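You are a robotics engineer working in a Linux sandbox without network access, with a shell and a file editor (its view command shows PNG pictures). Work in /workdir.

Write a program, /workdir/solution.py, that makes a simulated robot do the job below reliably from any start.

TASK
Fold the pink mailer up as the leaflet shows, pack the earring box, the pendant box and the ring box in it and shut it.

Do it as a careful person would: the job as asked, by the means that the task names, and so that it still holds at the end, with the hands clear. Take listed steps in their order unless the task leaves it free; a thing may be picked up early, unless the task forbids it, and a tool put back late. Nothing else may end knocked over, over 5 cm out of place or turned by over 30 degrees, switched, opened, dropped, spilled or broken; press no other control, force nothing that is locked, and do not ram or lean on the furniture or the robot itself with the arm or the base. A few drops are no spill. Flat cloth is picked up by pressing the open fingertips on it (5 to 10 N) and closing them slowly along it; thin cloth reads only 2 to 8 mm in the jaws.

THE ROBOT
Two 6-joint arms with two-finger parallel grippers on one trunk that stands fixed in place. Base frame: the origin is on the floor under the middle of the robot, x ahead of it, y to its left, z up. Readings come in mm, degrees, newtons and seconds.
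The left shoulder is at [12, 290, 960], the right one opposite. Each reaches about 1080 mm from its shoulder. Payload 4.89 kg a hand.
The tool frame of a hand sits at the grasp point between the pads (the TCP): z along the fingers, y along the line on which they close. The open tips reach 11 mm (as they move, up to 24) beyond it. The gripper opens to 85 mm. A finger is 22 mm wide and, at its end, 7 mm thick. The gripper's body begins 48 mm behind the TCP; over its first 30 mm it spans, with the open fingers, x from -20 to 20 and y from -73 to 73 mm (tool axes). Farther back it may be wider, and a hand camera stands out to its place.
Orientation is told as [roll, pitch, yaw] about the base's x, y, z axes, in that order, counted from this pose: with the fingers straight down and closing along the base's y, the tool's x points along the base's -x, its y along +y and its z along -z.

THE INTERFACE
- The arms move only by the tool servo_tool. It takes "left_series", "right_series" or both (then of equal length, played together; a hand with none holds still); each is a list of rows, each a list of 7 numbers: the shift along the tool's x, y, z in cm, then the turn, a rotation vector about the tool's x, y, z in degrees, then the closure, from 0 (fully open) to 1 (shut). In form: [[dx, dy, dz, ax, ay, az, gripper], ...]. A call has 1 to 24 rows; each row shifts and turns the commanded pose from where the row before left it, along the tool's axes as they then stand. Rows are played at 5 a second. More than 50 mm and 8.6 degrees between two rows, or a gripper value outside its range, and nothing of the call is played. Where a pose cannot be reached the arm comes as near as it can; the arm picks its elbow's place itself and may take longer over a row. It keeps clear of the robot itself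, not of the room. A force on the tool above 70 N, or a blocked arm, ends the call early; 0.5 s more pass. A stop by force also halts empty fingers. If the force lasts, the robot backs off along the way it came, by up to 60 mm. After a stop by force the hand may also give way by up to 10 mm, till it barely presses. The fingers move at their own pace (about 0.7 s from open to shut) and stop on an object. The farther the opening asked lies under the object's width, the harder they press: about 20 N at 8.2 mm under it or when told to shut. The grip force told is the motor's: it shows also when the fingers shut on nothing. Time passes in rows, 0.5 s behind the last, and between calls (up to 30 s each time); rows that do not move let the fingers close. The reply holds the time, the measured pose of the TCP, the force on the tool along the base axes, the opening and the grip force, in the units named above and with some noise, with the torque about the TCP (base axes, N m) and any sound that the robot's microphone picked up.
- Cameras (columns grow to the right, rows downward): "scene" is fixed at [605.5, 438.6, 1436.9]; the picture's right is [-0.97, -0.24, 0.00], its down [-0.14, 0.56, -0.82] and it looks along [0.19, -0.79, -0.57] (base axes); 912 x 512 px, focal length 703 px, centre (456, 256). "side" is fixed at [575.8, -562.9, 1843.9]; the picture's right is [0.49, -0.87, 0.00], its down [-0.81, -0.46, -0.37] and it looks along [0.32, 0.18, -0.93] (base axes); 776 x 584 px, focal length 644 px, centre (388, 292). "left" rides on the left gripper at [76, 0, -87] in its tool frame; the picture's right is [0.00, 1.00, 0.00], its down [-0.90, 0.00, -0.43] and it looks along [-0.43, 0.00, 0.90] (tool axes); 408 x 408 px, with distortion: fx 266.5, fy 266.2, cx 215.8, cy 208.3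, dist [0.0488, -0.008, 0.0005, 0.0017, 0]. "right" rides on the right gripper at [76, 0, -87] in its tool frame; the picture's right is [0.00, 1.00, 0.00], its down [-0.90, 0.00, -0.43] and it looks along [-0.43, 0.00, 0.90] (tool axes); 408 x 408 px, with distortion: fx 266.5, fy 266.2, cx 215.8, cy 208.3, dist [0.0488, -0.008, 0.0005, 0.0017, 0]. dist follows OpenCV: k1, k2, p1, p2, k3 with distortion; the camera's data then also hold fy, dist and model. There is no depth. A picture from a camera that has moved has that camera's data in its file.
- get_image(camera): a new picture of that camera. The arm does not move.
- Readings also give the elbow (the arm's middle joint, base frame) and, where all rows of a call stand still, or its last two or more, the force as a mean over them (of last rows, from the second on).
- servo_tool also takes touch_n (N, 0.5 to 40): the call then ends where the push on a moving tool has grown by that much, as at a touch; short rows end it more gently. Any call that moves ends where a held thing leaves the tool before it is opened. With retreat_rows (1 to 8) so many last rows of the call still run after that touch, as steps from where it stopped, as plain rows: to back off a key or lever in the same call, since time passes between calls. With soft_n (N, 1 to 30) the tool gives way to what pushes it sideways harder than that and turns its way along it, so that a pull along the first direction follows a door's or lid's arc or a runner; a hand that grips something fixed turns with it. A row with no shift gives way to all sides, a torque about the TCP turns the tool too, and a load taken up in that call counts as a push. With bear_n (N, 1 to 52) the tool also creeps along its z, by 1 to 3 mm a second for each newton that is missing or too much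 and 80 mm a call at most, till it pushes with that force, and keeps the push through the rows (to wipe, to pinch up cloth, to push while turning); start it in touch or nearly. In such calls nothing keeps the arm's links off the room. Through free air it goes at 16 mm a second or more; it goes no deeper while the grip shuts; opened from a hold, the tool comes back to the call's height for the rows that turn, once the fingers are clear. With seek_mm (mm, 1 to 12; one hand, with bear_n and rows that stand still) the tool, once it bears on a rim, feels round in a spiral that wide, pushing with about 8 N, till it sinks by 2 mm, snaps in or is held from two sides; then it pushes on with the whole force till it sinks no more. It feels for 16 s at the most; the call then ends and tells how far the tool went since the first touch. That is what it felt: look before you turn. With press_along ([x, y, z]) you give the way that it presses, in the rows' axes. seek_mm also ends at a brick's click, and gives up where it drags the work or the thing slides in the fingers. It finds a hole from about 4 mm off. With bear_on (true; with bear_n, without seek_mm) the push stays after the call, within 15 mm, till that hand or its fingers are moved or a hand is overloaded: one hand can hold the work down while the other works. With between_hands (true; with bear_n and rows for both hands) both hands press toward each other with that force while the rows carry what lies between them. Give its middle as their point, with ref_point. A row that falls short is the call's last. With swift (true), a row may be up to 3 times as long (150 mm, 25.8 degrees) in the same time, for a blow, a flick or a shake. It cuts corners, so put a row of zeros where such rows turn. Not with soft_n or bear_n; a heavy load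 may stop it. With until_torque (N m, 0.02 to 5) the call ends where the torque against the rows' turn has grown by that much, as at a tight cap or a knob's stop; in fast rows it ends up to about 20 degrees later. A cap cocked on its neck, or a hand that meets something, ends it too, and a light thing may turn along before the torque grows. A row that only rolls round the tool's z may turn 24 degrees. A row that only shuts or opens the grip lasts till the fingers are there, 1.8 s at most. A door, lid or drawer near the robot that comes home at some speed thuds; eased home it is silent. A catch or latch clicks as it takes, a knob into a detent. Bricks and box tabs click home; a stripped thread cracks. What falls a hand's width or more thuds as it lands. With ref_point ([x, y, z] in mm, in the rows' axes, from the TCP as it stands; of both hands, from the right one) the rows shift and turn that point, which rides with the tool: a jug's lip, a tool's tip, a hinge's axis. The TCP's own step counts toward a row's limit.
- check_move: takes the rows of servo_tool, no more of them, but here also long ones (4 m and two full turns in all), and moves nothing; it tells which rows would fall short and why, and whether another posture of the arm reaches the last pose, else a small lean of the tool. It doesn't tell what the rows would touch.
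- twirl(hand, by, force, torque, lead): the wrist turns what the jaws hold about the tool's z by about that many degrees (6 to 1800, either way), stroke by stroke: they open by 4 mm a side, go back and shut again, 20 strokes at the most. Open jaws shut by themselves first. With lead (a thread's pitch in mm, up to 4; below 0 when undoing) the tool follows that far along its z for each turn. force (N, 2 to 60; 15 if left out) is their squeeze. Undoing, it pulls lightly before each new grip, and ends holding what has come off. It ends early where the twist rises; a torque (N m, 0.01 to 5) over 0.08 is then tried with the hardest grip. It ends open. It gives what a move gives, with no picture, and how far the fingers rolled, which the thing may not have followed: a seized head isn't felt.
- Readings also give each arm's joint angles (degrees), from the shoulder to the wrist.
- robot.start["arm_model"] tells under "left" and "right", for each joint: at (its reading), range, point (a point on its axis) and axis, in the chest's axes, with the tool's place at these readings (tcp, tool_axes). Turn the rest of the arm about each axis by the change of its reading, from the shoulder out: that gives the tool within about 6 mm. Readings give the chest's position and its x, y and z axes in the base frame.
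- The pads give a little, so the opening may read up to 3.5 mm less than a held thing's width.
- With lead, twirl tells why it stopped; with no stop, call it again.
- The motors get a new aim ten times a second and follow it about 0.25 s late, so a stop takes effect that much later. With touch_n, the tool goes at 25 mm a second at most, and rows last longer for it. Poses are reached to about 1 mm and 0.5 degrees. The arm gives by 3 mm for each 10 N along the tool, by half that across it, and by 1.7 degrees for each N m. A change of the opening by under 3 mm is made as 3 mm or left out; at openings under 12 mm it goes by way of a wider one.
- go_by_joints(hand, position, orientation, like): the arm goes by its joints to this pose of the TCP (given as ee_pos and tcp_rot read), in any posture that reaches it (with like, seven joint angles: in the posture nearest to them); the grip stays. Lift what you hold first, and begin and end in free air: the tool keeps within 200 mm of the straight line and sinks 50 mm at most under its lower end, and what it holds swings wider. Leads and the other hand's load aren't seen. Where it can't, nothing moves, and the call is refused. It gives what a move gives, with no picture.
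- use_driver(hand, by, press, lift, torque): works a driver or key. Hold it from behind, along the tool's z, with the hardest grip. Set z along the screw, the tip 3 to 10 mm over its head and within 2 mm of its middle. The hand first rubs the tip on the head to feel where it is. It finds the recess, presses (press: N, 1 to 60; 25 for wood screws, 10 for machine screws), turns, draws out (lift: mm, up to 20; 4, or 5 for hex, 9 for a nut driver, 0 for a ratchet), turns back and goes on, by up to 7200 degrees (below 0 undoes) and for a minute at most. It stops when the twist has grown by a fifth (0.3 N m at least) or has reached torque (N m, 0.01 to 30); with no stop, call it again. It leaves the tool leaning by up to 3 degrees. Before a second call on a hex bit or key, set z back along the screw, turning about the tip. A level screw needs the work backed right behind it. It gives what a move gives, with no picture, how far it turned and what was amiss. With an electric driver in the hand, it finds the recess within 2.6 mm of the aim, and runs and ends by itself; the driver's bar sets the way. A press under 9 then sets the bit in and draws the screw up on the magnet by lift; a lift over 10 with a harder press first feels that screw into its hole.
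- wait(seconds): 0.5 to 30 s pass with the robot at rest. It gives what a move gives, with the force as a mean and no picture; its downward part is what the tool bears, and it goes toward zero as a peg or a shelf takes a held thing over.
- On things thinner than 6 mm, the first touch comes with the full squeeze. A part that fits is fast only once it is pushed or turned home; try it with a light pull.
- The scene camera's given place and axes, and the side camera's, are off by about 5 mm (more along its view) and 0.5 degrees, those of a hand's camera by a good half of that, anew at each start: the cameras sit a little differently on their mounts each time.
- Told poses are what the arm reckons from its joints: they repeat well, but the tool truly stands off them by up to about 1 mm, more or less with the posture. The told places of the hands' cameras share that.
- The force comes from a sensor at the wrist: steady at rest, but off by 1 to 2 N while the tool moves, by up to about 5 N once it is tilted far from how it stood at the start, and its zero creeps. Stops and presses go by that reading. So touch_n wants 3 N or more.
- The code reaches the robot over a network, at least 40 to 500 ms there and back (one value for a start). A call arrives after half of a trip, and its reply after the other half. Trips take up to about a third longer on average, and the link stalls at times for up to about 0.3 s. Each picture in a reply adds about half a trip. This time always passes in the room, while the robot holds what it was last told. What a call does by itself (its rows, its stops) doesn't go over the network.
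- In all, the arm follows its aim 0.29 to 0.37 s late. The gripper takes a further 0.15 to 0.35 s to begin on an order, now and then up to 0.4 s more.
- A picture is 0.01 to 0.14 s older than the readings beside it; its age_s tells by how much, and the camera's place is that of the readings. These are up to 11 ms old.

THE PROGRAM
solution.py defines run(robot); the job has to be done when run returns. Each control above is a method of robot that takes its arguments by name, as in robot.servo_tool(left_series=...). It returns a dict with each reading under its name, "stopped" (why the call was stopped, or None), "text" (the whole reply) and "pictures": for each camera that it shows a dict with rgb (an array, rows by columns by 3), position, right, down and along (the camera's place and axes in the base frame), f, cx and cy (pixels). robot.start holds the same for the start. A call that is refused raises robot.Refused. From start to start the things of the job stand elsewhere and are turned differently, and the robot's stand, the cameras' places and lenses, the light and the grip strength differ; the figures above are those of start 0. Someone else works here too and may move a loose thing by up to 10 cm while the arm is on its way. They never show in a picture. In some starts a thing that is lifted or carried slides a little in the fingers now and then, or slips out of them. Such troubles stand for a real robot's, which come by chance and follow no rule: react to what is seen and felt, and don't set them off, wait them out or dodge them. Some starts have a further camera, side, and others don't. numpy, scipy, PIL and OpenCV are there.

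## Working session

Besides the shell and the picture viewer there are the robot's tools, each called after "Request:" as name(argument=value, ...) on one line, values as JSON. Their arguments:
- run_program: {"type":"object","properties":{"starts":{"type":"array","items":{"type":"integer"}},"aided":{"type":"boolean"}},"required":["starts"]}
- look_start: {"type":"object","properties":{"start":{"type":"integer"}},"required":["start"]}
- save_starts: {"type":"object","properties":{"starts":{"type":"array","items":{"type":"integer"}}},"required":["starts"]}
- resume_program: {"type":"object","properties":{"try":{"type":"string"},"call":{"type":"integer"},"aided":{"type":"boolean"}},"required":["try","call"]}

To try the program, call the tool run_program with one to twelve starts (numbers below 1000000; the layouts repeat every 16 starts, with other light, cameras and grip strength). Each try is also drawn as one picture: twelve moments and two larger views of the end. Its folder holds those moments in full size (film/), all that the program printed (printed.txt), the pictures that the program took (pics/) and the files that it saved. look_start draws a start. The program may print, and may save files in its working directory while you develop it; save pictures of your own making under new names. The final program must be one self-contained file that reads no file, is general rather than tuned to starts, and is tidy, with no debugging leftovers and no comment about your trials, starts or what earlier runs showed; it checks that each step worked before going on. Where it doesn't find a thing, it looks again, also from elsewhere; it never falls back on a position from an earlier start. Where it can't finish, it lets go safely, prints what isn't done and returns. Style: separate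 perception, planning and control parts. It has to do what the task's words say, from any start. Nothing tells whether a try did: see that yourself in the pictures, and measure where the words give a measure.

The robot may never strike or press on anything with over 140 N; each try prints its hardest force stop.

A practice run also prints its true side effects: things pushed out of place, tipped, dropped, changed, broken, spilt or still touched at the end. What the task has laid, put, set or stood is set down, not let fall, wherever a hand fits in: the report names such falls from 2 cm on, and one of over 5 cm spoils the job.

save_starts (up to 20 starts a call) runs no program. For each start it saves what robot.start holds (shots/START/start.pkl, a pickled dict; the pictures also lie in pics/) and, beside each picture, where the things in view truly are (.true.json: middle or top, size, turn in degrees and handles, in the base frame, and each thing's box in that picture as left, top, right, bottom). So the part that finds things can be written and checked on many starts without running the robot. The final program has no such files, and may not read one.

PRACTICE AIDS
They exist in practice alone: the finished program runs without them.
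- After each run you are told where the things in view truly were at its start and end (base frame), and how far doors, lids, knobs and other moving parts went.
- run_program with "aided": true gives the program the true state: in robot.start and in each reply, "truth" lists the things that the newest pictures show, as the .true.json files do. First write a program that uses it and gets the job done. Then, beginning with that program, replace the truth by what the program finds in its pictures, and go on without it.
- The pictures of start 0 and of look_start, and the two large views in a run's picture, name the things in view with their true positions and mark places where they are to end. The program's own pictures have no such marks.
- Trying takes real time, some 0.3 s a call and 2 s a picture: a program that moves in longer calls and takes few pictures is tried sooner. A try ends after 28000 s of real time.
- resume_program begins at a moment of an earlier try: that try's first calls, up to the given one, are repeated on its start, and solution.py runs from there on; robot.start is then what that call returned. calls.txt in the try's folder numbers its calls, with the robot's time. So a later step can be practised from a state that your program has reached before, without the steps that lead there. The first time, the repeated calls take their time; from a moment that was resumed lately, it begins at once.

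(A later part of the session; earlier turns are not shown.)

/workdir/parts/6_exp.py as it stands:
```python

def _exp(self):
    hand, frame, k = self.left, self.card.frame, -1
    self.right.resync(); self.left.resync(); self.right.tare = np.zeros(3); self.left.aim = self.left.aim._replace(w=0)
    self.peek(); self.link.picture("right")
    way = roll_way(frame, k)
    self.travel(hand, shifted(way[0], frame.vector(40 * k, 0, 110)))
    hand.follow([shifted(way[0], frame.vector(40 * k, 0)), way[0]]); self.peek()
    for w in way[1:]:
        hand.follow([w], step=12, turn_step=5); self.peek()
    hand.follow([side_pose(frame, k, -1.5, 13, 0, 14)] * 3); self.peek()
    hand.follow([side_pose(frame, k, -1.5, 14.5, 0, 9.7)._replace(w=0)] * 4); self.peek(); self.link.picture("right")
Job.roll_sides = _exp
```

```bash
cd /workdir; cat parts/5_job.py
```

```text
# =============================================================================
# The job
# =============================================================================

TRIES = 4
LIKELY_TABLE_HEIGHT = 750.0
LOW, HIGH = 130.0, 250.0  # travelling heights over the table, without and with the lid up


class Job:
    """The steps of the job, each one checked before the next."""

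    def __init__(self, robot):
        self.link = Link(robot)
        self.left, self.right = Hand(self.link, "left"), Hand(self.link, "right")
        self.left.other, self.right.other = self.right, self.left
        self.eyes = Eyes()
        self.table = Table(LIKELY_TABLE_HEIGHT, None)
        self.card = None
        self.boxes, self.spots = {}, {}
        self.clear = LOW

    def steps(self):
        return (("finding the things", self.survey),
                ("clearing the boxes away", self.park_boxes),
                ("creasing the right side", lambda: self.crease(*CREASING[0])),
                ("creasing the tuck flap", lambda: self.crease(*CREASING[1])),
                ("creasing the left side", lambda: self.crease(*CREASING[2])),
                ("raising the back and front wall", self.raise_walls),
                ("rolling the side walls over", self.roll_sides),
                ("folding the wings", self.fold_wings),
                ("packing the boxes", self.pack_boxes),
                ("shutting the lid", self.shut_lid))

    # ---- getting about and looking

    def travel(self, hand, pose):
        hand.travel(pose, self.table.z + self.clear)

    def park_left(self):
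        self.left.travel(left_rest(self.table), self.table.z + LOW)

    def stand_aside(self):
        """Puts the right hand where it leaves room for the left and sees the mailer."""
        self.travel(self.right, side_views(self.card)[0])

    def shoot(self, pose=None):
        if pose is not None:
            self.travel(self.right, pose)
        spheres = np.vstack([hand_spheres(self.right.pose()), self.left.spheres()])
        return self.eyes.shot(self.link.picture("right"), spheres)

    def shots(self, views):
        """Shots from those of the views that the arm reaches, taken as they are asked for."""
        return (self.shoot(pose) for pose in views if self.right.arm.track([pose]) is not None)

    def look_at_card(self, expected=None, doubtful=(), aside=False):
        """Finds the mailer afresh, and the angles of its doubtful hinges, from more sides if need be."""
        expected = expected or self.card
        first = front_view if expected.angle("back wall") > 80 else top_view
        views = ([] if aside else [first(expected)]) + side_views(expected)
        wanted = 2 if expected.angle("back wall") > 20 and not aside else 1
        shots = []
        for shot in self.shots(views):
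            shots.append(shot)
            card = len(shots) >= wanted and self.eyes.fit_card(shots[-wanted:], expected, doubtful)
            if card:
                self.card = card
                return
        raise Trouble("the mailer is not to be seen")

    def look_at_box(self, name):
        """Finds a box afresh, near its last place or anywhere on the table; gives the close shot of it."""
        for _ in range(TRIES):
            last = self.boxes.get(name)
            near = [view(last.o, distance, 0, 12) for distance in (180, 300)] if last else []
            for shot in self.shots(near + table_views(self.table.z)):
                box = self.eyes.find_box([shot], name, self.table.z)
                if box:
                    self.boxes[name] = box
                    if last and box.near(last, 25, 180):
                        return shot
                    break
        raise Trouble(f"the {name} is not to be seen")

    def find_blank(self):
        shots = []
        for shot in self.shots(table_views(self.table.z)):
            shots.append(shot)
            self.card = len(shots) % 3 == 0 and self.eyes.find_blank(shots[-3:], self.table.z)
            if self.card:
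                return shots
        raise Trouble("the mailer is not to be seen")

    def feel_table(self):
        pose = tip_against(self.card.frame(0, 20, THICKNESS), -UP, leaning(0, 0))
        self.travel(self.right, shifted(pose, UP * 50))
        found = self.right.feel_down(pose, above=25, below=25)
        if found is None:
            raise Trouble("the table is not to be felt")
        self.right.lift_off(UP * 30)
        return self.card.frame.o[2] + found

    def survey(self):
        """Finds the table, the blank and the boxes, and calibrates the camera on the blank."""
        self.park_left()
        for _ in range(TRIES):
            overview = self.find_blank()
            z = self.feel_table()
            shots = list(self.shots(calibration_views(self.card)))
            self.card = self.eyes.calibrate(shots, self.card.moved(Frame(*self.card.frame.o[:2], z, self.card.frame.yaw)))
            if self.card:
                break
        else:
            raise Trouble("the camera could not be calibrated on the mailer")
        for shot in overview:
            shot.mount(self.eyes.mount)
        self.table = Table(z, front_edge(overview, z))
        found = {name: self.eyes.find_box(overview, name, z) for name in BOXES}
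        self.boxes = {name: box for name, box in found.items() if box}

    # ---- the small boxes

    def take_box(self, name, grip):
        """Takes the box if it still stands where the grip was planned for; tells whether it is held."""
        hand, planned = self.right, self.boxes[name]
        self.travel(hand, shifted(grip, UP * 55))
        box = self.eyes.find_box([self.shoot()], name, planned.o[2])
        if not box or not like_yaws(box, BOXES[name], planned.yaw).near(planned, 3, 4):
            self.boxes[name] = box or planned
            return False
        if not hand.go(grip, touch_n=8) and -5 < hand.grip(0) - (grip.w - GRIP_SPARE) < 2:
            return True
        self.let_go(grip.w)
        return False

    def let_go(self, w):
        self.right.grip(w)
        self.right.lift_off(UP * 55)

    def park_box(self, name):
        """Puts a box on its spot, unless it stands there."""
        hand, spot = self.right, self.spots[name]
        for _ in range(2 * TRIES):
            shot = self.look_at_box(name)
            if like_yaws(self.boxes[name], BOXES[name], spot.yaw).near(spot, 15, 15):
                return
            moves = parking_moves(self.boxes[name], BOXES[name], spot, clutter_map(shot, self.boxes, name))
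            grip, drop = next((move for move in moves if hand.arm.track(
                [shifted(pose, UP * height) for pose in move for height in (55, 0)]) is not None), (None, None))
            if grip is None:
                raise Trouble(f"the {name} is out of reach")
            if not self.take_box(name, grip):
                continue
            try:
                hand.follow([shifted(grip, UP * 30, 0), shifted(drop, UP * 30, 0), shifted(drop, UP * 6, 0)],
                            step=25, holding=True)
                hand.go(shifted(drop, -UP * 4, 0), touch_n=3, holding=True)
                self.boxes[name] = spot
            except Slipped:
                self.boxes[name] = Frame(*hand.aim.p[:2], self.table.z, 0)
            self.let_go(grip.w)
        raise Trouble(f"the {name} could not be put aside")

    def park_boxes(self):
        for name in BOXES.keys() - self.boxes.keys():
            self.look_at_box(name)
        spots = parking_spots(self.table, self.card)
        if len(spots) < len(BOXES):
            raise Trouble("there is no room for the boxes")
        self.spots = dict(zip(sorted(BOXES, key=lambda name: self.boxes[name].o[1]), spots))
        for name in self.spots:
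            self.park_box(name)

    # ---- moving and holding the blank

    def slide(self, goal):
        """Drags the flat blank toward the goal with the open fingertips."""
        hand = self.right
        route = blank_route(self.card.frame, goal, self.table, most_turn=95)
        way = hand.best_roll(slide_ways(route, self.table)[0])
        self.travel(hand, shifted(way[0], UP * 25))
        found = hand.feel_down(way[0])
        if found is not None and abs(found) < 6:
            hand.follow([shifted(pose, UP * (found - 6)) for pose in way], step=8, turn_step=4)
        hand.lift_off(UP * 40)
        return route[-1]

    def carry(self, goal):
        """Takes the blank to the goal by an upright ear."""
        hand = self.right
        way = hand.best_roll(carry_way(self.card, blank_route(self.card.frame, goal, self.table)))
        self.travel(hand, shifted(way[0], UP * 50, 40))
        hand.go(way[0]._replace(w=40))
        if hand.grip(0) > 1:
            hand.follow(way, step=15, turn_step=5, holding=True)
        hand.grip(34)
        hand.lift_off(UP * 60)
        return goal

    def bring_to(self, station):
        goal = station_frame(self.table, station)
        for _ in range(3 * TRIES):
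            if self.card.frame.near(goal, 6, 3):
                return
            mover = self.carry if self.card.angle("right back ear") > 70 else self.slide
            self.look_at_card(self.card.moved(mover(goal)))
        raise Trouble("the mailer could not be brought into place")

    def pin(self, station, pin, above=40):
        """Brings the blank to the station and pins it to the table with the left hand."""
        for _ in range(TRIES):
            self.bring_to(station)
            pose = pin_pose(self.card, pin)
            self.stand_aside()
            self.left.travel(shifted(pose, UP * above), self.table.z + LOW)
            found = self.left.feel_down(pose)
            if found is not None and abs(found) < 6:
                self.left.bear_down(30)
                self.look_at_card(aside=True)
                if self.card.frame.near(station_frame(self.table, station), 9, 5):
                    return
            self.unpin()
            self.look_at_card()
        raise Trouble("the mailer could not be pinned down")

    def unpin(self):
        self.stand_aside()
        self.left.lift_off(UP * 50 - 60 * self.left.aim.R[:, 2])
        self.park_left()

    # ---- folding

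    def crease(self, stations, pin, creases):
        """Over-folds the creases of one edge of the blank, which overhangs the table for that."""
        station = best_station(self.table, stations, pin, creases, self.left.arm, self.right.arm)
        self.look_at_card()
        for _ in range(TRIES):
            self.pin(station, pin)
            for crease in creases:
                approach, push, retreat = crease_way(self.card, crease)
                self.right.travel(approach[0], 0)
                self.right.follow(approach[1:])
                self.right.follow(push, step=12)
                self.right.follow(retreat, step=15)
                self.card = self.card.folded({crease.name: crease.rest})
            self.unpin()
            self.look_at_card(doubtful=[crease.name for crease in creases])
            self.card = self.card.folded({crease.name: min(self.card.angle(crease.name), crease.rest + 3)
                                          for crease in creases})
            creases = [crease for crease in creases if self.card.angle(crease.name) < crease.least]
            if not creases:
                return
        raise Trouble(f"the {creases[0].name} does not stay folded")

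    def raise_wall(self, s):
        """Swings the back (s = 1) or front wall up by its right ear, past upright, so that it stays half up."""
        hand, wall, (pin, _, _, rest) = self.right, f"{ENDS[s]} wall", WALL_RAISING[s]
        for _ in range(TRIES):
            self.pin(ASSEMBLY, pin, above=90)
            way = hand.best_roll(wall_way(self.card, s))
            self.travel(hand, shifted(way[0], UP * 50, 22))
            self.clear = HIGH
            if not hand.go(way[0]._replace(w=22), touch_n=8) and hand.grip(0) > 1:
                with suppress(Slipped):
                    hand.follow(way[1:], holding=True)
            hand.grip(22)
            hand.lift_off(UP * 30 - 40 * hand.aim.R[:, 2])
            self.unpin()
            self.look_at_card(self.card.folded({wall: rest}), doubtful=[wall])
            if self.card.angle(wall) > rest - 9:
                return
        raise Trouble(f"the {wall} does not stay up")

    def raise_walls(self):
        self.raise_wall(1)
        self.raise_wall(-1)

    def hand_at(self, k):
        return self.right if k > 0 else self.left

    @contextmanager
    def ears_clamped(self):
        """The right hand stands the front and back wall up by their ears and holds them so; tells if it does."""
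        hand, frame = self.right, self.card.frame
        first = ear_clamp(frame, 38, 45)
        self.travel(hand, shifted(first, UP * 30))
        found = hand.feel_down(first, above=6, force=3)
        if found is None or found > 9:
            hand.lift_off(UP * 60)
            yield False
            return
        for angles in ((45, 48), (53, 53), (62, 62), (70, 70), (78, 78)):
            hand.follow([ear_clamp(frame, *angles, press=3)] * 2)
        for z, w in ((61, 26), (57.5, 22), (54.5, 22)):
            hand.follow([Pose(np.r_[hand.aim.p[:2], frame.o[2] + z], hand.aim.R, w)] * 3)
        hand.keep_height(frame.o[2] + 57.5)
        yield (hand.force() - hand.tare)[2] > 4
        self.park_left()
        hand.lift_off(frame.vector(6, 0, 6))
        hand.follow([shifted(hand.aim, frame.vector(*way)) for way in ((0, 0, 20), (20, -25, 40), (20, -25, 100))])

    @contextmanager
    def wall_held(self, k):
        """The hand on that side pinches a rolled side wall; tells if it has it."""
        hand, frame = self.hand_at(k), self.card.frame
        pose = side_pose(frame, k, -10, 25, 0, 26, y=-8)
        if k < 0:
            self.stand_aside()
        self.travel(hand, shifted(pose, frame.vector(0, -12, 40)))
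        held = not hand.go(pose, touch_n=8) and abs(hand.grip(0) - WALL_READS) < 1.5
        if held:
            hand.shift(-2 * UP)
        yield held
        self.stand_aside() if k < 0 else self.park_left()
        hand.follow([hand.aim._replace(w=26)] * 3)
        hand.lift_off(frame.vector(0, -20, 60))
        hand.shift(frame.vector(70 * k, -20, 40))
        if k < 0:
            self.park_left()

    def roll_over(self, k):
        """Rolls a side wall over the ears, and presses its tab into the floor; tells whether that clicked."""
        hand, frame = self.hand_at(k), self.card.frame
        way = roll_way(frame, k)
        self.travel(hand, shifted(way[0], frame.vector(40 * k, 0, 110)))
        hand.follow([shifted(way[0], frame.vector(40 * k, 0)), way[0]])
        self.link.sounds.clear()
        hand.follow(way[1:], step=12, turn_step=5)
        hand.follow([side_pose(frame, k, -1.5, 13, 0, 14)] * 3)
        hand.follow([side_pose(frame, k, -1.5, 14.5, 0, 9.7)._replace(w=0)] * 4)
        hand.shift(-5 * UP)
        hand.follow([side_pose(frame, k, -3, 14, 0, 20)] * 2 + [side_pose(frame, k, -8, 60, 0, 26)])
        top = wall_top_pose(frame, k)
        hand.follow([shifted(top, 8.5 * UP)] * 4)
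        hand.follow([shifted(top, -9.5 * UP)] * 2, step=3)
        hand.lift_off(UP * 20)
        hand.shift(frame.vector(40 * k, -30, 60))
        return "click" in " ".join(self.link.sounds)

    def roll_side(self, k):
        """Rolls a side wall till it is heard and seen to be locked."""
        side = SIDES[k]
        locks = {name: angle for name, angle in LOCKED.items() if side in name or name in ("back wall", "front wall")}
        for _ in range(TRIES):
            with self.ears_clamped() if k < 0 else self.wall_held(-1) as held:
                clicked = held and self.roll_over(k)
            self.look_at_card(self.card.folded(locks if clicked else {}),
                              doubtful=[f"{side} outer wall", "back wall", "front wall"])
            if clicked and self.card.angle(f"{side} outer wall") > 80:
                if k > 0:
                    self.card = self.card.folded(LOCKED)
                return
        raise Trouble(f"the {side} wall does not lock")

    def roll_sides(self):
        self.roll_side(-1)
        self.roll_side(1)

    def fold_wing(self, k):
        """Over-folds a wing, further each time, till it rests square enough to pass inside its wall."""
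        hand, wing, overfold = self.hand_at(k), f"{SIDES[k]} wing", 198
        for _ in range(TRIES):
            with self.wall_held(-k) as held:
                if held:
                    approach, push, retreat = wing_way(self.card.frame, k, overfold)
                    self.travel(hand, approach[0])
                    hand.follow(approach[1:])
                    hand.follow(push, step=10)
                    hand.follow(retreat, step=10)
                    self.card, overfold = self.card.folded({wing: 90}), overfold + 3
            self.look_at_card(doubtful=[wing])
            if self.card.angle(wing) > 89.5:
                return
        raise Trouble(f"the {wing} does not stay folded")

    def fold_wings(self):
        self.fold_wing(1)
        self.fold_wing(-1)

    # ---- packing and shutting

    def look_inside(self, names):
        """Where the named boxes stand in the mailer, in its frame; those that don't are left out."""
        shot = self.shoot(inside_view(self.card))
        card = self.eyes.fit_card([shot], self.card)
        if card is None or not card.frame.near(self.card.frame, 10, 5):
            self.look_at_card()
            shot = self.shoot(inside_view(self.card))
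        self.card = card or self.card
        found = {name: self.eyes.find_box([shot], name, self.table.z + THICKNESS) for name in names}
        places = {name: self.card.frame.local(box.o) for name, box in found.items() if box}
        return {name: (x, y) for name, (x, y, _) in places.items() if abs(x) < 62 and abs(y) < 32}

    def put_in(self, packing, x):
        """Takes a box from its spot and sets it down in the mailer."""
        hand, name, size = self.right, packing.name, BOXES[packing.name]
        box = like_yaws(self.boxes[name], size, self.card.frame.yaw)
        grip = box_grip(box, size, PACKING_LEAN, packing.grip_height)
        if not self.take_box(name, grip):
            return
        drop = 0.0 if packing.slot else LAST_DROP
        way, goal = packing_way(self.card.frame, packing, x, drop)
        way.insert(0, shifted(grip, UP * 32, 0))
        with suppress(Slipped):
            hand.follow(way + way[-1:], step=20, holding=True)
            hand.go(shifted(goal, -UP * (0 if drop else 2)), touch_n=3, holding=True)
            if hand.aim.p[2] - goal.p[2] > 6:
                hand.follow(way[::-1] + [shifted(grip, UP * 6, 0)], step=20, holding=True)
                hand.go(shifted(grip, -UP * 4, 0), touch_n=3, holding=True)
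        hand.follow([hand.aim._replace(w=size[0] + 6)] * 4)
        hand.lift_off(self.card.frame.vector(0, -10, 55))
        hand.shift(self.card.frame.vector(0, -40, 40))

    def nudge(self, name, x, y, goal):
        """Pushes a box that stands at (x, y) in the mailer along its X to the goal."""
        hand, frame, size, k = self.right, self.card.frame, BOXES[name], np.sign(goal)
        start = shifted(nudge_pose(frame, size, x, y, k), -4 * k * frame.ex)
        hand.travel(shifted(start, frame.vector(0, -20, 60)), 0)
        hand.go(shifted(start, UP * 12))
        if not hand.go(start, touch_n=3):
            hand.follow([nudge_pose(frame, size, goal, y, k)] * 2, step=3)
        hand.follow([shifted(hand.aim, frame.vector(*way)) for way in ((-3 * k, 0, 0), (-3 * k, -10, 50), (0, -50, 90))])

    def close_up_row(self, x, y):
        """Draws the outer boxes against the middle one at (x, y), out of the wings' way."""
        hand, frame = self.right, self.card.frame
        start = closing_up_pose(frame, x, y, 62)
        hand.travel(shifted(start, frame.vector(0, -20, 60)), 0)
        hand.go(shifted(start, UP * 12))
        found = hand.feel_down(start, below=4)
        if found is not None and abs(found) < 3:
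            for w in (62, 58, 54, 50):
                hand.follow([shifted(closing_up_pose(frame, x, y, w), UP * (found - 1.8))] * 2)
        hand.lift_off(frame.vector(0, -10, 50))
        hand.shift(frame.vector(0, -40, 40))

    def pack_boxes(self):
        """Looks inside, and does the next thing that the row of boxes lacks, till it is whole."""
        goals = {}
        for _ in range(5 * TRIES):
            inside = self.look_inside(BOXES)
            missing = [packing for packing in PACKING if packing.name not in inside]
            if not missing:
                if max(abs(x) + BOXES[name][0] / 2 for name, (x, _) in inside.items()) < ROW_REACH:
                    return
                self.close_up_row(*inside[PACKING[-1].name])
                continue
            astray = [packing for packing in PACKING if packing.slot and packing.name in inside
                      and np.sign(packing.slot) * (packing.slot - inside[packing.name][0]) > 1.8]
            if astray:
                name, slot, (x, y) = astray[0].name, astray[0].slot, inside[astray[0].name]
                again = name in goals and abs(slot - x) < 5
                goals[name] = goals[name] + slot - x if again else slot + np.sign(slot)
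                self.nudge(name, x, y, goals[name])
                continue
            for packing in missing[::-1]:
                self.park_box(packing.name)
            x = missing[0].entry
            if x is None:
                x = np.mean([x - np.sign(x) * BOXES[name][0] / 2 for name, (x, _) in inside.items()])
            self.put_in(missing[0], x)
        raise Trouble("the boxes could not be set in a row")

    def shut_lid(self):
        hand = self.right
        self.look_at_card(doubtful=["lid"])
        for _ in range(TRIES):
            way = lid_way(self.card.frame, self.card.angle("lid"))
            self.travel(hand, shifted(way[0], -25 * way[0].R[:, 2]))
            hand.go(shifted(way[0], -4 * way[0].R[:, 2]))
            for pose in way[1:]:
                hand.follow([pose] * 2, step=8, turn_step=4)
            hand.lift_off(UP * 80)
            self.look_at_card(self.card.folded({"lid": 90, "flap": 88}), doubtful=["lid"])
            if self.card.angle("lid") > 87:
                return
        raise Trouble("the lid does not stay shut")


def run(robot):
    job = Job(robot)
    for name, step in job.steps():
        step()
```

```bash
cd /workdir; rm parts/6_exp.py; cat gaps.py; cat show.py; cat pt.py; ls runs | tail -15; ls start0/pics
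```

```text
from pt import *
import card as cm
st=pickle.load(open('shots/0/start.pkl','rb')); arm=Arm(st,'right'); L=Arm(st,'left')
def grid(name):
    o=np.array(PANELS[name].outline,np.float32); lo,hi=o.min(0),o.max(0)
    return np.array([(x,y,HINGE_Z) for x in np.arange(lo[0],hi[0]+.1,3) for y in np.arange(lo[1],hi[1]+.1,3) if cv2.pointPolygonTest(o,(float(x),float(y)),False)>=0]+[(*p,HINGE_Z) for p in RIMS[name][0]])
G={n:grid(n) for n in PANELS}
def gaps(card,pose,skip=()):
    out={}
    for n in PANELS:
        if n in skip: continue
        R,t=card.placed(n); out[n]=cm.hand_dist((G[n]@R.T+t-pose.p)@pose.R,1-pose.w/85).min()-HINGE_Z
    return out
if __name__=='__main__':
  import pt
  for i,j,azs in((0,2,(0,-22)),(2,1,(10,25,35,42)),(2,2,(25,47)),(0,1,(15,)),(0,0,(-10,)),(2,0,(42,)),(1,0,(10,))):
    stn,pin,crs=CREASING[i]; card=Card(station_frame(Table(740,590),stn),{c.name:c.rest for c in crs[:j]})
    for az in azs:
      for tilt in(36,28):
        pt.CREASING_TILT=tilt; cr=crs[j]._replace(azimuth=az); a,p,r=crease_way(card,cr); C=arm.track(a+p[::3]+r)
        W=rows_between(a[0],a[1:],8,8); g1=min(min((v,k) for k,v in gaps(card,w).items()) for w in W)
        g2=min(min((v,k) for k,v in gaps(card,w,CARRIED[cr.name]+[PANELS[cr.name].parent]).items()) for w in p+r)
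        print(cr.name,az,tilt,'%.0f'%(C[:,2]+.3*np.maximum(C[:,3]-220,0)).max(),'%.1f %s'%g1,'| %.1f %s'%g2)
import cv2,glob,sys,numpy as np
from geo import *
# show.py run  cam:idx ... ; fixed cameras are cropped round the point given by env or default
run=glob.glob(f'runs/{sys.argv[1]}*')[0]; ims=[]; import os
P=np.array(eval(os.environ.get('P','[705,-335,790]')),float); W=float(os.environ.get('W',360)); S=int(os.environ.get('S',480))
for a in sys.argv[2:]:
    cam,i=a.split(':'); f=sorted(glob.glob(f'{run}/pics/*_{cam}.png'),key=lambda x:int(os.path.basename(x).split('_')[0]))[int(i)]; c=loadpic(f); im=c['rgb'][...,::-1]
    if cam in('side','scene'):
        u,v=proj(c,P); r=W/2*c['f']/((P-c['position'])@c['along']); k=S/2/r
        im=cv2.warpAffine(im,np.array([[k,0,S/2-k*u],[0,k,S/2-k*v]]),(S,S),flags=cv2.INTER_CUBIC)
    else: im=cv2.resize(im,(S,S),interpolation=cv2.INTER_CUBIC)
    cv2.putText(im,os.path.basename(f)[:-4],(4,16),0,.5,(0,255,255),1); ims.append(im)
n=int(os.environ.get('N',3)); n=min(n,len(ims)); ims+=[np.zeros_like(ims[0])]*(-len(ims)%n)
cv2.imwrite('pics/a.png',np.vstack([np.hstack(ims[i:i+n]) for i in range(0,len(ims),n)]))
import glob,json,pickle,numpy as np,cv2,time,sys
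src=''.join(open(f).read() for f in sorted(glob.glob('/workdir/parts/[0-9]_*.py'))); exec(compile(src,'sol','exec'))
np.set_printoptions(suppress=True,precision=2,linewidth=170)
def truth(s,cam='*'):
    T={}
    for f in glob.glob(f'/workdir/shots/{s}/pics/000_{cam}.true.json'):
        t=json.load(open(f))
        for x in (t['things'] if isinstance(t,dict) else t): T[x['name']]=x
    return T
def start_shot(s,cam):
    st=pickle.load(open(f'/workdir/shots/{s}/start.pkl','rb')); sp=[]
    for h in('left','right'):
        R=Rotation.from_euler('xyz',st[h+'_tcp_rot'],degrees=True).as_matrix()@FINGERS_DOWN; sp.append(hand_spheres(Pose(np.array(st[h+'_ee_pos']),R,85.)))
    return Shot(st['pictures'][cam],np.vstack(sp))
def draw(shot,card=None,boxes={},k=1.5,text=''):
    im=cv2.resize(np.clip(shot.rgb*210*(.55+.45*shot.open[...,None]),0,255).astype(np.uint8)[...,::-1],None,fx=k,fy=k,interpolation=cv2.INTER_CUBIC).copy()
    if card:
        p,o,px,n=outline_points(card,shot); d,c=pink_edges(shot,px,n,3)
        for q,dd,cc in zip(px,d,c): cv2.circle(im,tuple(np.round(((q+.5)*k-.5)*16).astype(int)),16,(0,160,0) if abs(dd)<1.3 and cc>.3 else (0,0,255),-1,cv2.LINE_AA,4)
    for n,b in boxes.items():
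        if b is None: continue
        s=BOXES[n]; P=shot.project(np.array([b(x*s[0]/2,y*s[1]/2,s[2]) for x,y in((1,1),(1,-1),(-1,-1),(-1,1))]))
        cv2.polylines(im,[np.round(((P+.5)*k-.5)*16).astype(np.int32)],True,(255,0,255),1,cv2.LINE_AA,4)
    cv2.putText(im,text,(4,16),0,.5,(0,255,255),1); return im
def sheet(ims,n=3):
    ims=ims+[np.zeros_like(ims[0])]*(-len(ims)%n); cv2.imwrite('/workdir/pics/a.png',np.vstack([np.hstack(ims[i:i+n]) for i in range(0,len(ims),n)]))
054_start0
055_start0
056_start0
057_start0
058_start0
059_start0
060_start0
061_start0
062_start0
063_start0
064_start1
064_start2
065_start1
066_start1
067_start1
000_left.json
000_left.png
000_right.json
000_right.png
000_scene.json
000_scene.png
000_side.json
000_side.png
```

View /workdir/start0/pics/000_side.png

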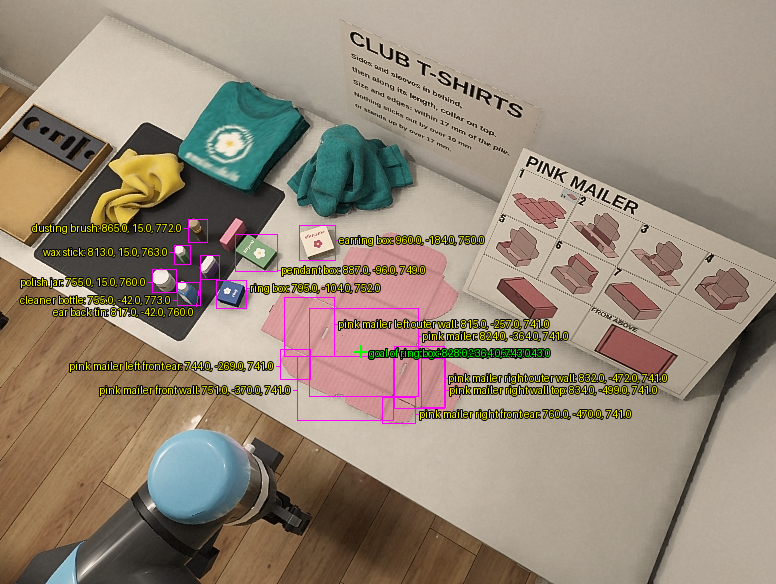

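```bash
cd /workdir; for r in 064_start1 065_start1 066_start1 067_start1; do echo "#### $r"; cut -c1-260 runs/$r/printed.txt | tail -45; done
```

```text
#### 064_start1
== 0 finding the things call 0 
19 calib z 740.3 [-1.2  2.8  7.2] [-0.0, 0.14, 0.0] [ 758. -342.] -85.0 t0 err [ 0.1 -0.2] -0.3 
19 ring 0.91 [ 896.5 -169. ] (array([-2.5, -1. ]), 0.5) 0
== 1 clearing the boxes away call 19 595.0
== 2 creasing the right side call 58 
60 card 0.99 [ 758. -342.] -85.0 t0 err [ 0.  -0.3] -0.4 
  67 r [ 816.8 -299.2  787. ] F [ 0.6  0.  -0.7] o 84.6 stopped in row 1 (right hand): the held thing left the tool; the comma 
70 card 0.99 [ 696. -300.] -167.0 t0 err [ 0.7 -0.1] -0.3 
75 OFF right [ 815.  -295.3  789.9] [-1.7 -0.8 -3. ] [ 0.  -0.1  0. ] [ -0.8  49.   73.4 122.2  90.    2.3] t: 150.9
77 card 0.99 [ 689. -289.] 178.0 t0 err [-0.1  0.3] 0.1 
84 card 1.00 [ 690. -289.] 178.0 t0 err [0.6 0.6] -0.0 
98 OFF left [ 723.4 -226.   859.2] [ -0.5   1.4 -11.4] [-0.1 -0.2 -0.5] [ 30.3  57.7  61.1 147.1  68.5 -34. ] t: 208.2
101 card 0.97 [ 690. -289.] 178.0 t0 err [-0.1  0.8] 0.0 rbe=89(90) rfe=89(91) row=42(47)
== 3 creasing the tuck flap call 101 
103 card 0.97 [ 690. -289.] 178.0 t0 err [-0.   0.8] 0.0 row=42(47)
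112 card 0.99 [ 798. -348.] 90.0 t0 err [-0.1  0.3] 0.5 row=41(47)
119 card 0.90 [ 798. -348.] 90.0 t0 err [-0.3 -0.2] 0.4 row=41(47)
125 OFF left [ 670.4 -270.3  859.2] [ -1.3   1.  -10.9] [ 0.4  0.3 -0.6] [ 35.1  56.7  63.4 150.   70.8 -30. ] t: 266.0
128 card 0.99 [ 800. -346.] 91.0 t0 err [0.  0.9] 0.3 row=41(47)
== 4 creasing the left side call 128 
130 card 0.99 [ 800. -346.] 91.0 t0 err [0.1 0.8] 0.4 row=41(47)
139 card 0.95 [ 676. -386.] 16.0 t0 err [-0.8  0.7] -0.2 row=41(47)
141 OFF left [ 694.6 -344.2  808.7] [-1.1  1.4 -3.1] [ 0.1  0.5 -0.3] [ 37.6  71.7  38.8 139.1  69.6 -32.4] t: 302.2
146 card 0.97 [ 676. -386.] 16.0 t0 err [-0.6 -0.1] -0.3 row=41(47)
160 OFF left [ 687.4 -313.6  859.2] [ -0.8   1.7 -12.1] [ 0.5  0.2 -0.6] [ 36.2  63.5  49.4 141.8  69.  -33.1] t: 346.9
163 card 0.94 [ 677. -386.] 16.0 t0 err [-0.6  1. ] -0.4 lbe=88(90) lfe=89(91) low=42(44) row=41(47)
== 5 raising the back and front wall call 163 
172 card 0.94 [ 649. -335.] -90.0 t0 err [ 1.  -0.1] 0.3 low=38(44) row=41(47)
179 card 0.86 [ 650. -336.] -90.0 t0 err [-1.  -0.9] 0.0 low=38(44) row=41(47)
184 OFF right [ 656.5 -415.5  776.8] [ 2.6 -2.   6.2] [0.8 0.1 1.7] [-17.7  44.1 130.8 220.9  78.1 -11.7] t: 406.8
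185 OFF right [ 630.8 -417.5  841.3] [-0.6  2.  -4.7] [0.5 0.2 1.2] [-19.   31.8 136.5 211.9  76.7 -13.8] t: 407.9
187 OFF left [ 605.2 -289.4  858.5] [-0.3  2.  -9.9] [ 0.4 -0.3 -0.9] [ 42.6  53.   72.2 160.1  85.8  -6. ] t: 413.0
192 card 0.89 [ 647. -336.] -92.0 t0 err [ 0.8 -0.2] 0.4 bw=35(35) row=41(47)
200 card 0.85 [ 648. -336.] -92.0 t0 err [ 1.  -0.5] 0.4 low=38(44) row=40(47)
205 OFF right [ 637.1 -417.2  777.4] [-1.  -0.2  4.9] [-0.6 -0.8 -1.6] [-10.7  47.1  76.6  85.2  95.9  -6.8] t: 454.8
206 OFF right [ 660.7 -418.1  843.8] [-0.2 -0.6 -4.8] [-0.6 -0.2 -2.2] [-10.6  45.6  69.6  77.6  95.3  -7.1] t: 455.9
208 OFF left [ 668.3 -295.5  859.3] [ -0.6   1.  -11.1] [-0.2  0.1 -0.4] [ 34.2  61.4  51.8 134.7  61.5 129.7] t: 461.9
214 card 0.90 [ 649. -337.] -91.0 t0 err [ 0.3 -0. ] 0.1 fw=43(43) row=40(47)
== 6 rolling the side walls over call 214 
  227 r [ 648.7 -417.6  800.6] F [-0.6  0.2  8.2] o 22.6 stopped in row 4 (right hand): the held thing left the tool; the comma 
243 OFF left [ 520.   220.  1000.3] [-1.8  0.6 -4.4] [ 0.3 -0.8  2.9] [  7.6   2.2 109.9 112.3  89.2 -62.3] t: 532.6
249 card 0.05 [439. 206.] -160.0 t18 bw=79 fw=80 low=90
251 card 0.03 [439. 206.] -160.0 t18 bw=79 fw=80 low=90
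253 card 0.71 [439. 206.] -160.0 t18 err [-160.  1020.4] 34.2 bw=79(35) fw=80(44) liw=120(-0) low=90(10) lwt=60(-0) rfe=70(91)
253 TROUBLE the right hand cannot reach [ 894. -765.  990.] ['roll_sides', 'roll_side', '__enter__', 'ears_clamped', 'travel', 'travel', 'follow', 'follow', 'check']
#### 065_start1
== 6 rolling the side walls over call 214 
216 pk (649.0, -337.0, 741.0, -91.0, 0) bw=35 fw=43 lfe=89 | r [81.4  2.5 93.7] F[ 0.  -0.5 -1. ] o85.0
218 pk (649.0, -337.0, 741.0, -91.0, 0) bw=35 fw=43 lbe=88 lfe=89 | r [80.5  2.9 70.1] F[0.  0.  0.4] o85.0
220 pk (649.0, -337.0, 742.0, -91.0, 0) bw=35 fw=43 lbe=88 lfe=89 | r [80.6  3.6 65.9] F[ 0.  -0.2  1.1] o85.0
222 pk (649.0, -337.0, 742.0, -91.0, 0) bw=44 fw=48 lbe=88 lfe=89 | r [80.3  1.6 63.5] F[ 0.2 -0.8  5.9] o85.0
224 pk (649.0, -337.0, 741.0, -91.0, 0) bw=53 fw=55 lfe=89 | r [80.4  0.5 66.4] F[ 0. -1.  7.] o69.8
226 pk (649.0, -337.0, 741.0, -91.0, 0) bw=56 fw=58 lfe=89 | r [80.2  0.2 69.9] F[0.1 0.1 8. ] o58.5
228 pk (649.0, -337.0, 742.0, -91.0, 0) bw=64 fw=66 lfe=89 | r [80.4  0.2 69.8] F[-0.3  0.3  7.7] o42.1
230 pk (649.0, -337.0, 742.0, -91.0, 0) bw=71 fw=73 lfe=89 | r [79.9  0.4 67.6] F[-1.2 -0.1  8.4] o29.6
232 pk (649.0, -337.0, 742.0, -91.0, 0) bw=74 fw=76 lfe=89 | r [80.3  0.4 65.7] F[ 0.1  0.2 10. ] o24.6
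234 pk (649.0, -337.0, 741.0, -91.0, 0) bw=80 fw=83 lfe=89 | r [79.9  0.8 62. ] F[ 0.7  0.1 10.3] o22.2
236 pk (649.0, -337.0, 741.0, -91.0, 0) bw=84 fw=86 lfe=89 | r [79.7  0.7 59.4] F[ 0.2 -0.3 11.4] o23.0
238 pk (649.0, -337.0, 741.0, -91.0, 0) bw=85 fw=88 lfe=89 | r [79.9  0.7 57.9] F[ 0.4  0.  12.1] o24.2
240 pk (649.0, -337.0, 741.0, -91.0, 0) bw=86 fw=89 liw=1 | r [79.8  0.5 57.4] F[ 0.3 -0.7 10.6] o24.2
242 pk (649.0, -337.0, 742.0, -91.0, 0) bw=86 fw=89 low=40 lwt=1 liw=1 | l [-187.2   -4.5   45.8] F[-0.2  0.2  0.2] o40.2 | r [80.2  0.9 57.2] F[ 1.4  0.8 10.3] o24.2
245 pk (649.0, -338.0, 741.0, -91.0, 0) bw=86 fw=89 low=90 lwt=99 liw=58 lbe=90 lfe=90 | l [-71.4  -5.   35.5] F[-1.1 -2.   3.5] o27.7 | r [79.9  0.4 56.8] F[-0.2 -0.5  9.4] o24.2
247 pk (650.0, -334.0, 742.0, -91.0, 0) bw=85 fw=89 low=90 lwt=78 liw=89 lbe=89 lfe=89 | l [-78.8  -4.7  36.4] F[0.  1.3 2.3] o18.7 | r [79.8  0.5 56.9] F[0.5 0.8 8.6] o24.6
249 pk (649.0, -336.0, 742.0, -91.0, 0) bw=85 fw=89 low=90 lwt=71 liw=109 lbe=90 lfe=90 | l [-80.5  -5.   37.6] F[-1.4  2.7 -0.1] o9.4 | r [80.3  0.6 56.9] F[ 0.9 -0.8  8.9] o24.6
251 pk (649.0, -336.0, 741.0, -91.0, 0) bw=85 fw=89 low=90 lwt=71 liw=109 lbe=90 lfe=90 | l [-80.8  -4.8  36.7] F[0.1 1.4 6. ] o9.4 | r [79.9  0.5 56.9] F[ 1.  -0.1  8.3] o24.6
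253 pk (650.0, -338.0, 741.0, -91.0, 0) bw=85 fw=89 low=90 lwt=76 liw=103 lbe=89 lfe=89 | l [-79.   -4.4  82.4] F[-0.4  0.   0. ] o26.5 | r [80.   0.5 56.8] F[ 0.7 -0.6  8.3] o24.6
255 pk (650.0, -338.0, 741.0, -91.0, 0) bw=85 fw=89 low=90 lwt=76 liw=102 lbe=89 lfe=89 | l [-77.3   1.9  85.9] F[-0.6  0.   0.3] o0.0 | r [80.   0.6 56.8] F[ 0.3 -0.5  8.8] o24.6
  256 l [ 652.2 -260.4  816.9] F [-1.3  1.5 13.1] o 0.0  click
256 OFF left [ 652.1 -260.3  808. ] [ 0.1 -0.1  8.9] [-1.9  0.5 13.4] [ 44.   62.   49.2 126.5 103.3  41.3] t: 521.0
heard: click
257 pk (650.0, -338.0, 741.0, -91.0, 0) bw=86 fw=89 low=90 lwt=90 liw=89 lbe=90 lfe=90 | l [-76.9   2.   76.6] F[-1.9  0.5 13.4] o0.0 | r [79.9  0.2 56.3] F[-0.6 -0.4  7.9] o24.2
258 OFF left [ 653.2 -260.5  833. ] [-0.9  1.3 -4.8] [-0.1 -0.4 -0.1] [ 43.9  61.2  48.9 125.1 103.3  41.3] t: 522.1
259 pk (650.0, -338.0, 741.0, -91.0, 0) bw=87 fw=90 low=89 lwt=90 liw=89 lbe=89 lfe=89 | l [-78.1   2.1  87.9] F[-0.1 -0.4 -0.1] o0.0 | r [79.9  0.4 56.1] F[-0.4 -0.6  7. ] o24.2
261 pk (650.0, -338.0, 741.0, -91.0, 0) bw=87 fw=90 lwt=90 | l [-117.5  -28.5  147.9] F[-0.1  0.2 -0.3] o0.0 | r [79.9  0.4 55.9] F[-0.1 -1.3  6.4] o24.2
263 pk (650.0, -338.0, 741.0, -91.0, 0) bw=87 fw=90 liw=89 | r [79.8  0.2 55.5] F[-0.6 -0.4  6.8] o24.2
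263 TROUBLE stop ['roll_sides', 'roll_side', '__exit__', 'ears_clamped', 'park_left', 'travel', 'g', 'peek']
#### 066_start1
== 6 rolling the side walls over call 214 
215 pk (650.0, -335.0, 744.0, -91.0, 2) bw=80 fw=85 low=90 lwt=70 liw=110 lbe=90 lfe=89 | l [-81.   -3.9  36.5] F[0. 0. 0.] o9.8 | r [80.8  0.7 57.6] F[0. 0. 0.] o23.0
218 pk (651.0, -337.0, 745.0, -91.0, 2) bw=80 fw=84 low=89 lwt=62 liw=106 lbe=89 lfe=89 | l [-76.5  -4.8  40.7] F[-0.1 -3.4  0. ] o20.3 | r [80.7  0.2 57.7] F[-0.3  1.9  0.7] o23.0
220 OFF left [ 645.4 -259.2  822.8] [0.3 0.6 3.9] [ 0.  -1.4 -0.6] [ 45.2  59.9  53.9 132.3 107.1  41.4] t: 523.3
221 pk (652.0, -331.0, 751.0, -91.0, 6) bw=79 fw=83 low=81 lwt=46 liw=79 lbe=87 lfe=89 | l [-78.6  -4.5  86.4] F[ 0.  -1.4 -0.6] o26.9 | r [81.2  0.2 57.7] F[-0.5  0.2  1.3] o23.0
#### 067_start1
== 6 rolling the side walls over call 214 
215 pk (649.0, -337.0, 742.0, -91.0, 0) bw=79 fw=86 | r [81.   0.2 57.4] F[-0.6  0.3  8.2] o23.0
219 pk (650.0, -337.0, 742.0, -91.0, 0) bw=78 fw=86 low=40 lwt=1 liw=1 | l [-187.2   -3.7   45.6] F[ 0.   0.1 -0.5] o40.2 | r [80.2  1.1 58.1] F[0.2 0.1 8.2] o23.0
221 pk (650.0, -337.0, 742.0, -91.0, 1) bw=78 fw=85 low=62 lwt=2 liw=1 | l [-157.8   -4.    67.7] F[ 0.5  0.7 -0.7] o40.2 | r [80.6  0.9 58.1] F[ 0.  -0.6  8.5] o23.0
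223 pk (650.0, -337.0, 743.0, -91.0, 1) bw=78 fw=85 low=82 lwt=3 liw=2 | l [-127.7   -4.    77.7] F[ 0.8  1.1 -0.7] o40.2 | r [80.7  0.9 58.1] F[-0.5 -1.   8.5] o23.0
225 pk (649.0, -337.0, 743.0, -91.0, 1) bw=78 fw=85 low=91 lwt=18 liw=11 | l [-103.5   -4.1   76. ] F[0.3 3.5 0.7] o40.2 | r [80.6  0.8 58.2] F[-0.7 -0.8  8.9] o23.0
227 pk (649.0, -337.0, 741.0, -91.0, 0) bw=78 fw=85 low=92 lwt=47 liw=11 | l [-87.1  -3.4  70.2] F[0.4 2.6 1.2] o41.3 | r [80.2  0.8 58.3] F[-0.4  0.1  8.9] o23.0
229 pk (649.0, -338.0, 741.0, -90.0, 0) bw=79 fw=85 low=92 lwt=71 liw=14 | l [-74.6  -3.7  69.1] F[1.1 2.2 2.4] o41.3 | r [80.4  0.7 58.1] F[-0.7 -0.3  8.4] o23.0
231 pk (649.0, -338.0, 741.0, -90.0, 0) bw=80 fw=85 low=91 lwt=77 liw=39 | l [-64.7  -3.7  61.8] F[1.  0.5 4.1] o42.1 | r [80.4  0.6 57.8] F[-0.8  0.1  7.7] o23.0
233 pk (649.0, -338.0, 741.0, -90.0, 0) bw=80 fw=85 low=90 lwt=75 liw=62 | l [-66.1  -4.2  50.3] F[ 0.  -0.1  2.4] o36.7 | r [80.4  0.6 57.7] F[-0.8 -0.5  8.1] o23.0
235 pk (649.0, -338.0, 741.0, -91.0, 0) bw=80 fw=85 low=89 lwt=74 liw=85 | l [-71.3  -4.8  33.9] F[ 0.6 -1.4  2.4] o27.3 | r [80.4  0.7 57.7] F[-0.9 -0.6  7.6] o23.0
  236 l [ 645.8 -259.5  776.8] F [0.  1.  0.3] o 14.8 stopped in row 3 (left hand): the held thing left the tool; the comman 
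238 pk (650.0, -337.0, 743.0, -90.0, 1) bw=80 fw=83 low=89 lwt=69 liw=104 | l [-77.6  -5.3  35.3] F[0.5 1.2 0.2] o14.8 | r [80.9  0.7 59.3] F[-0.6 -0.6  3.1] o23.0
240 pk (650.0, -337.0, 744.0, -90.0, 2) bw=80 fw=83 low=90 lwt=70 liw=110 | l [-79.7  -4.7  36.5] F[ 0.8 -1.2 -2.4] o9.8 | r [80.7  0.9 59.6] F[-1.   0.1  3.7] o23.0
```

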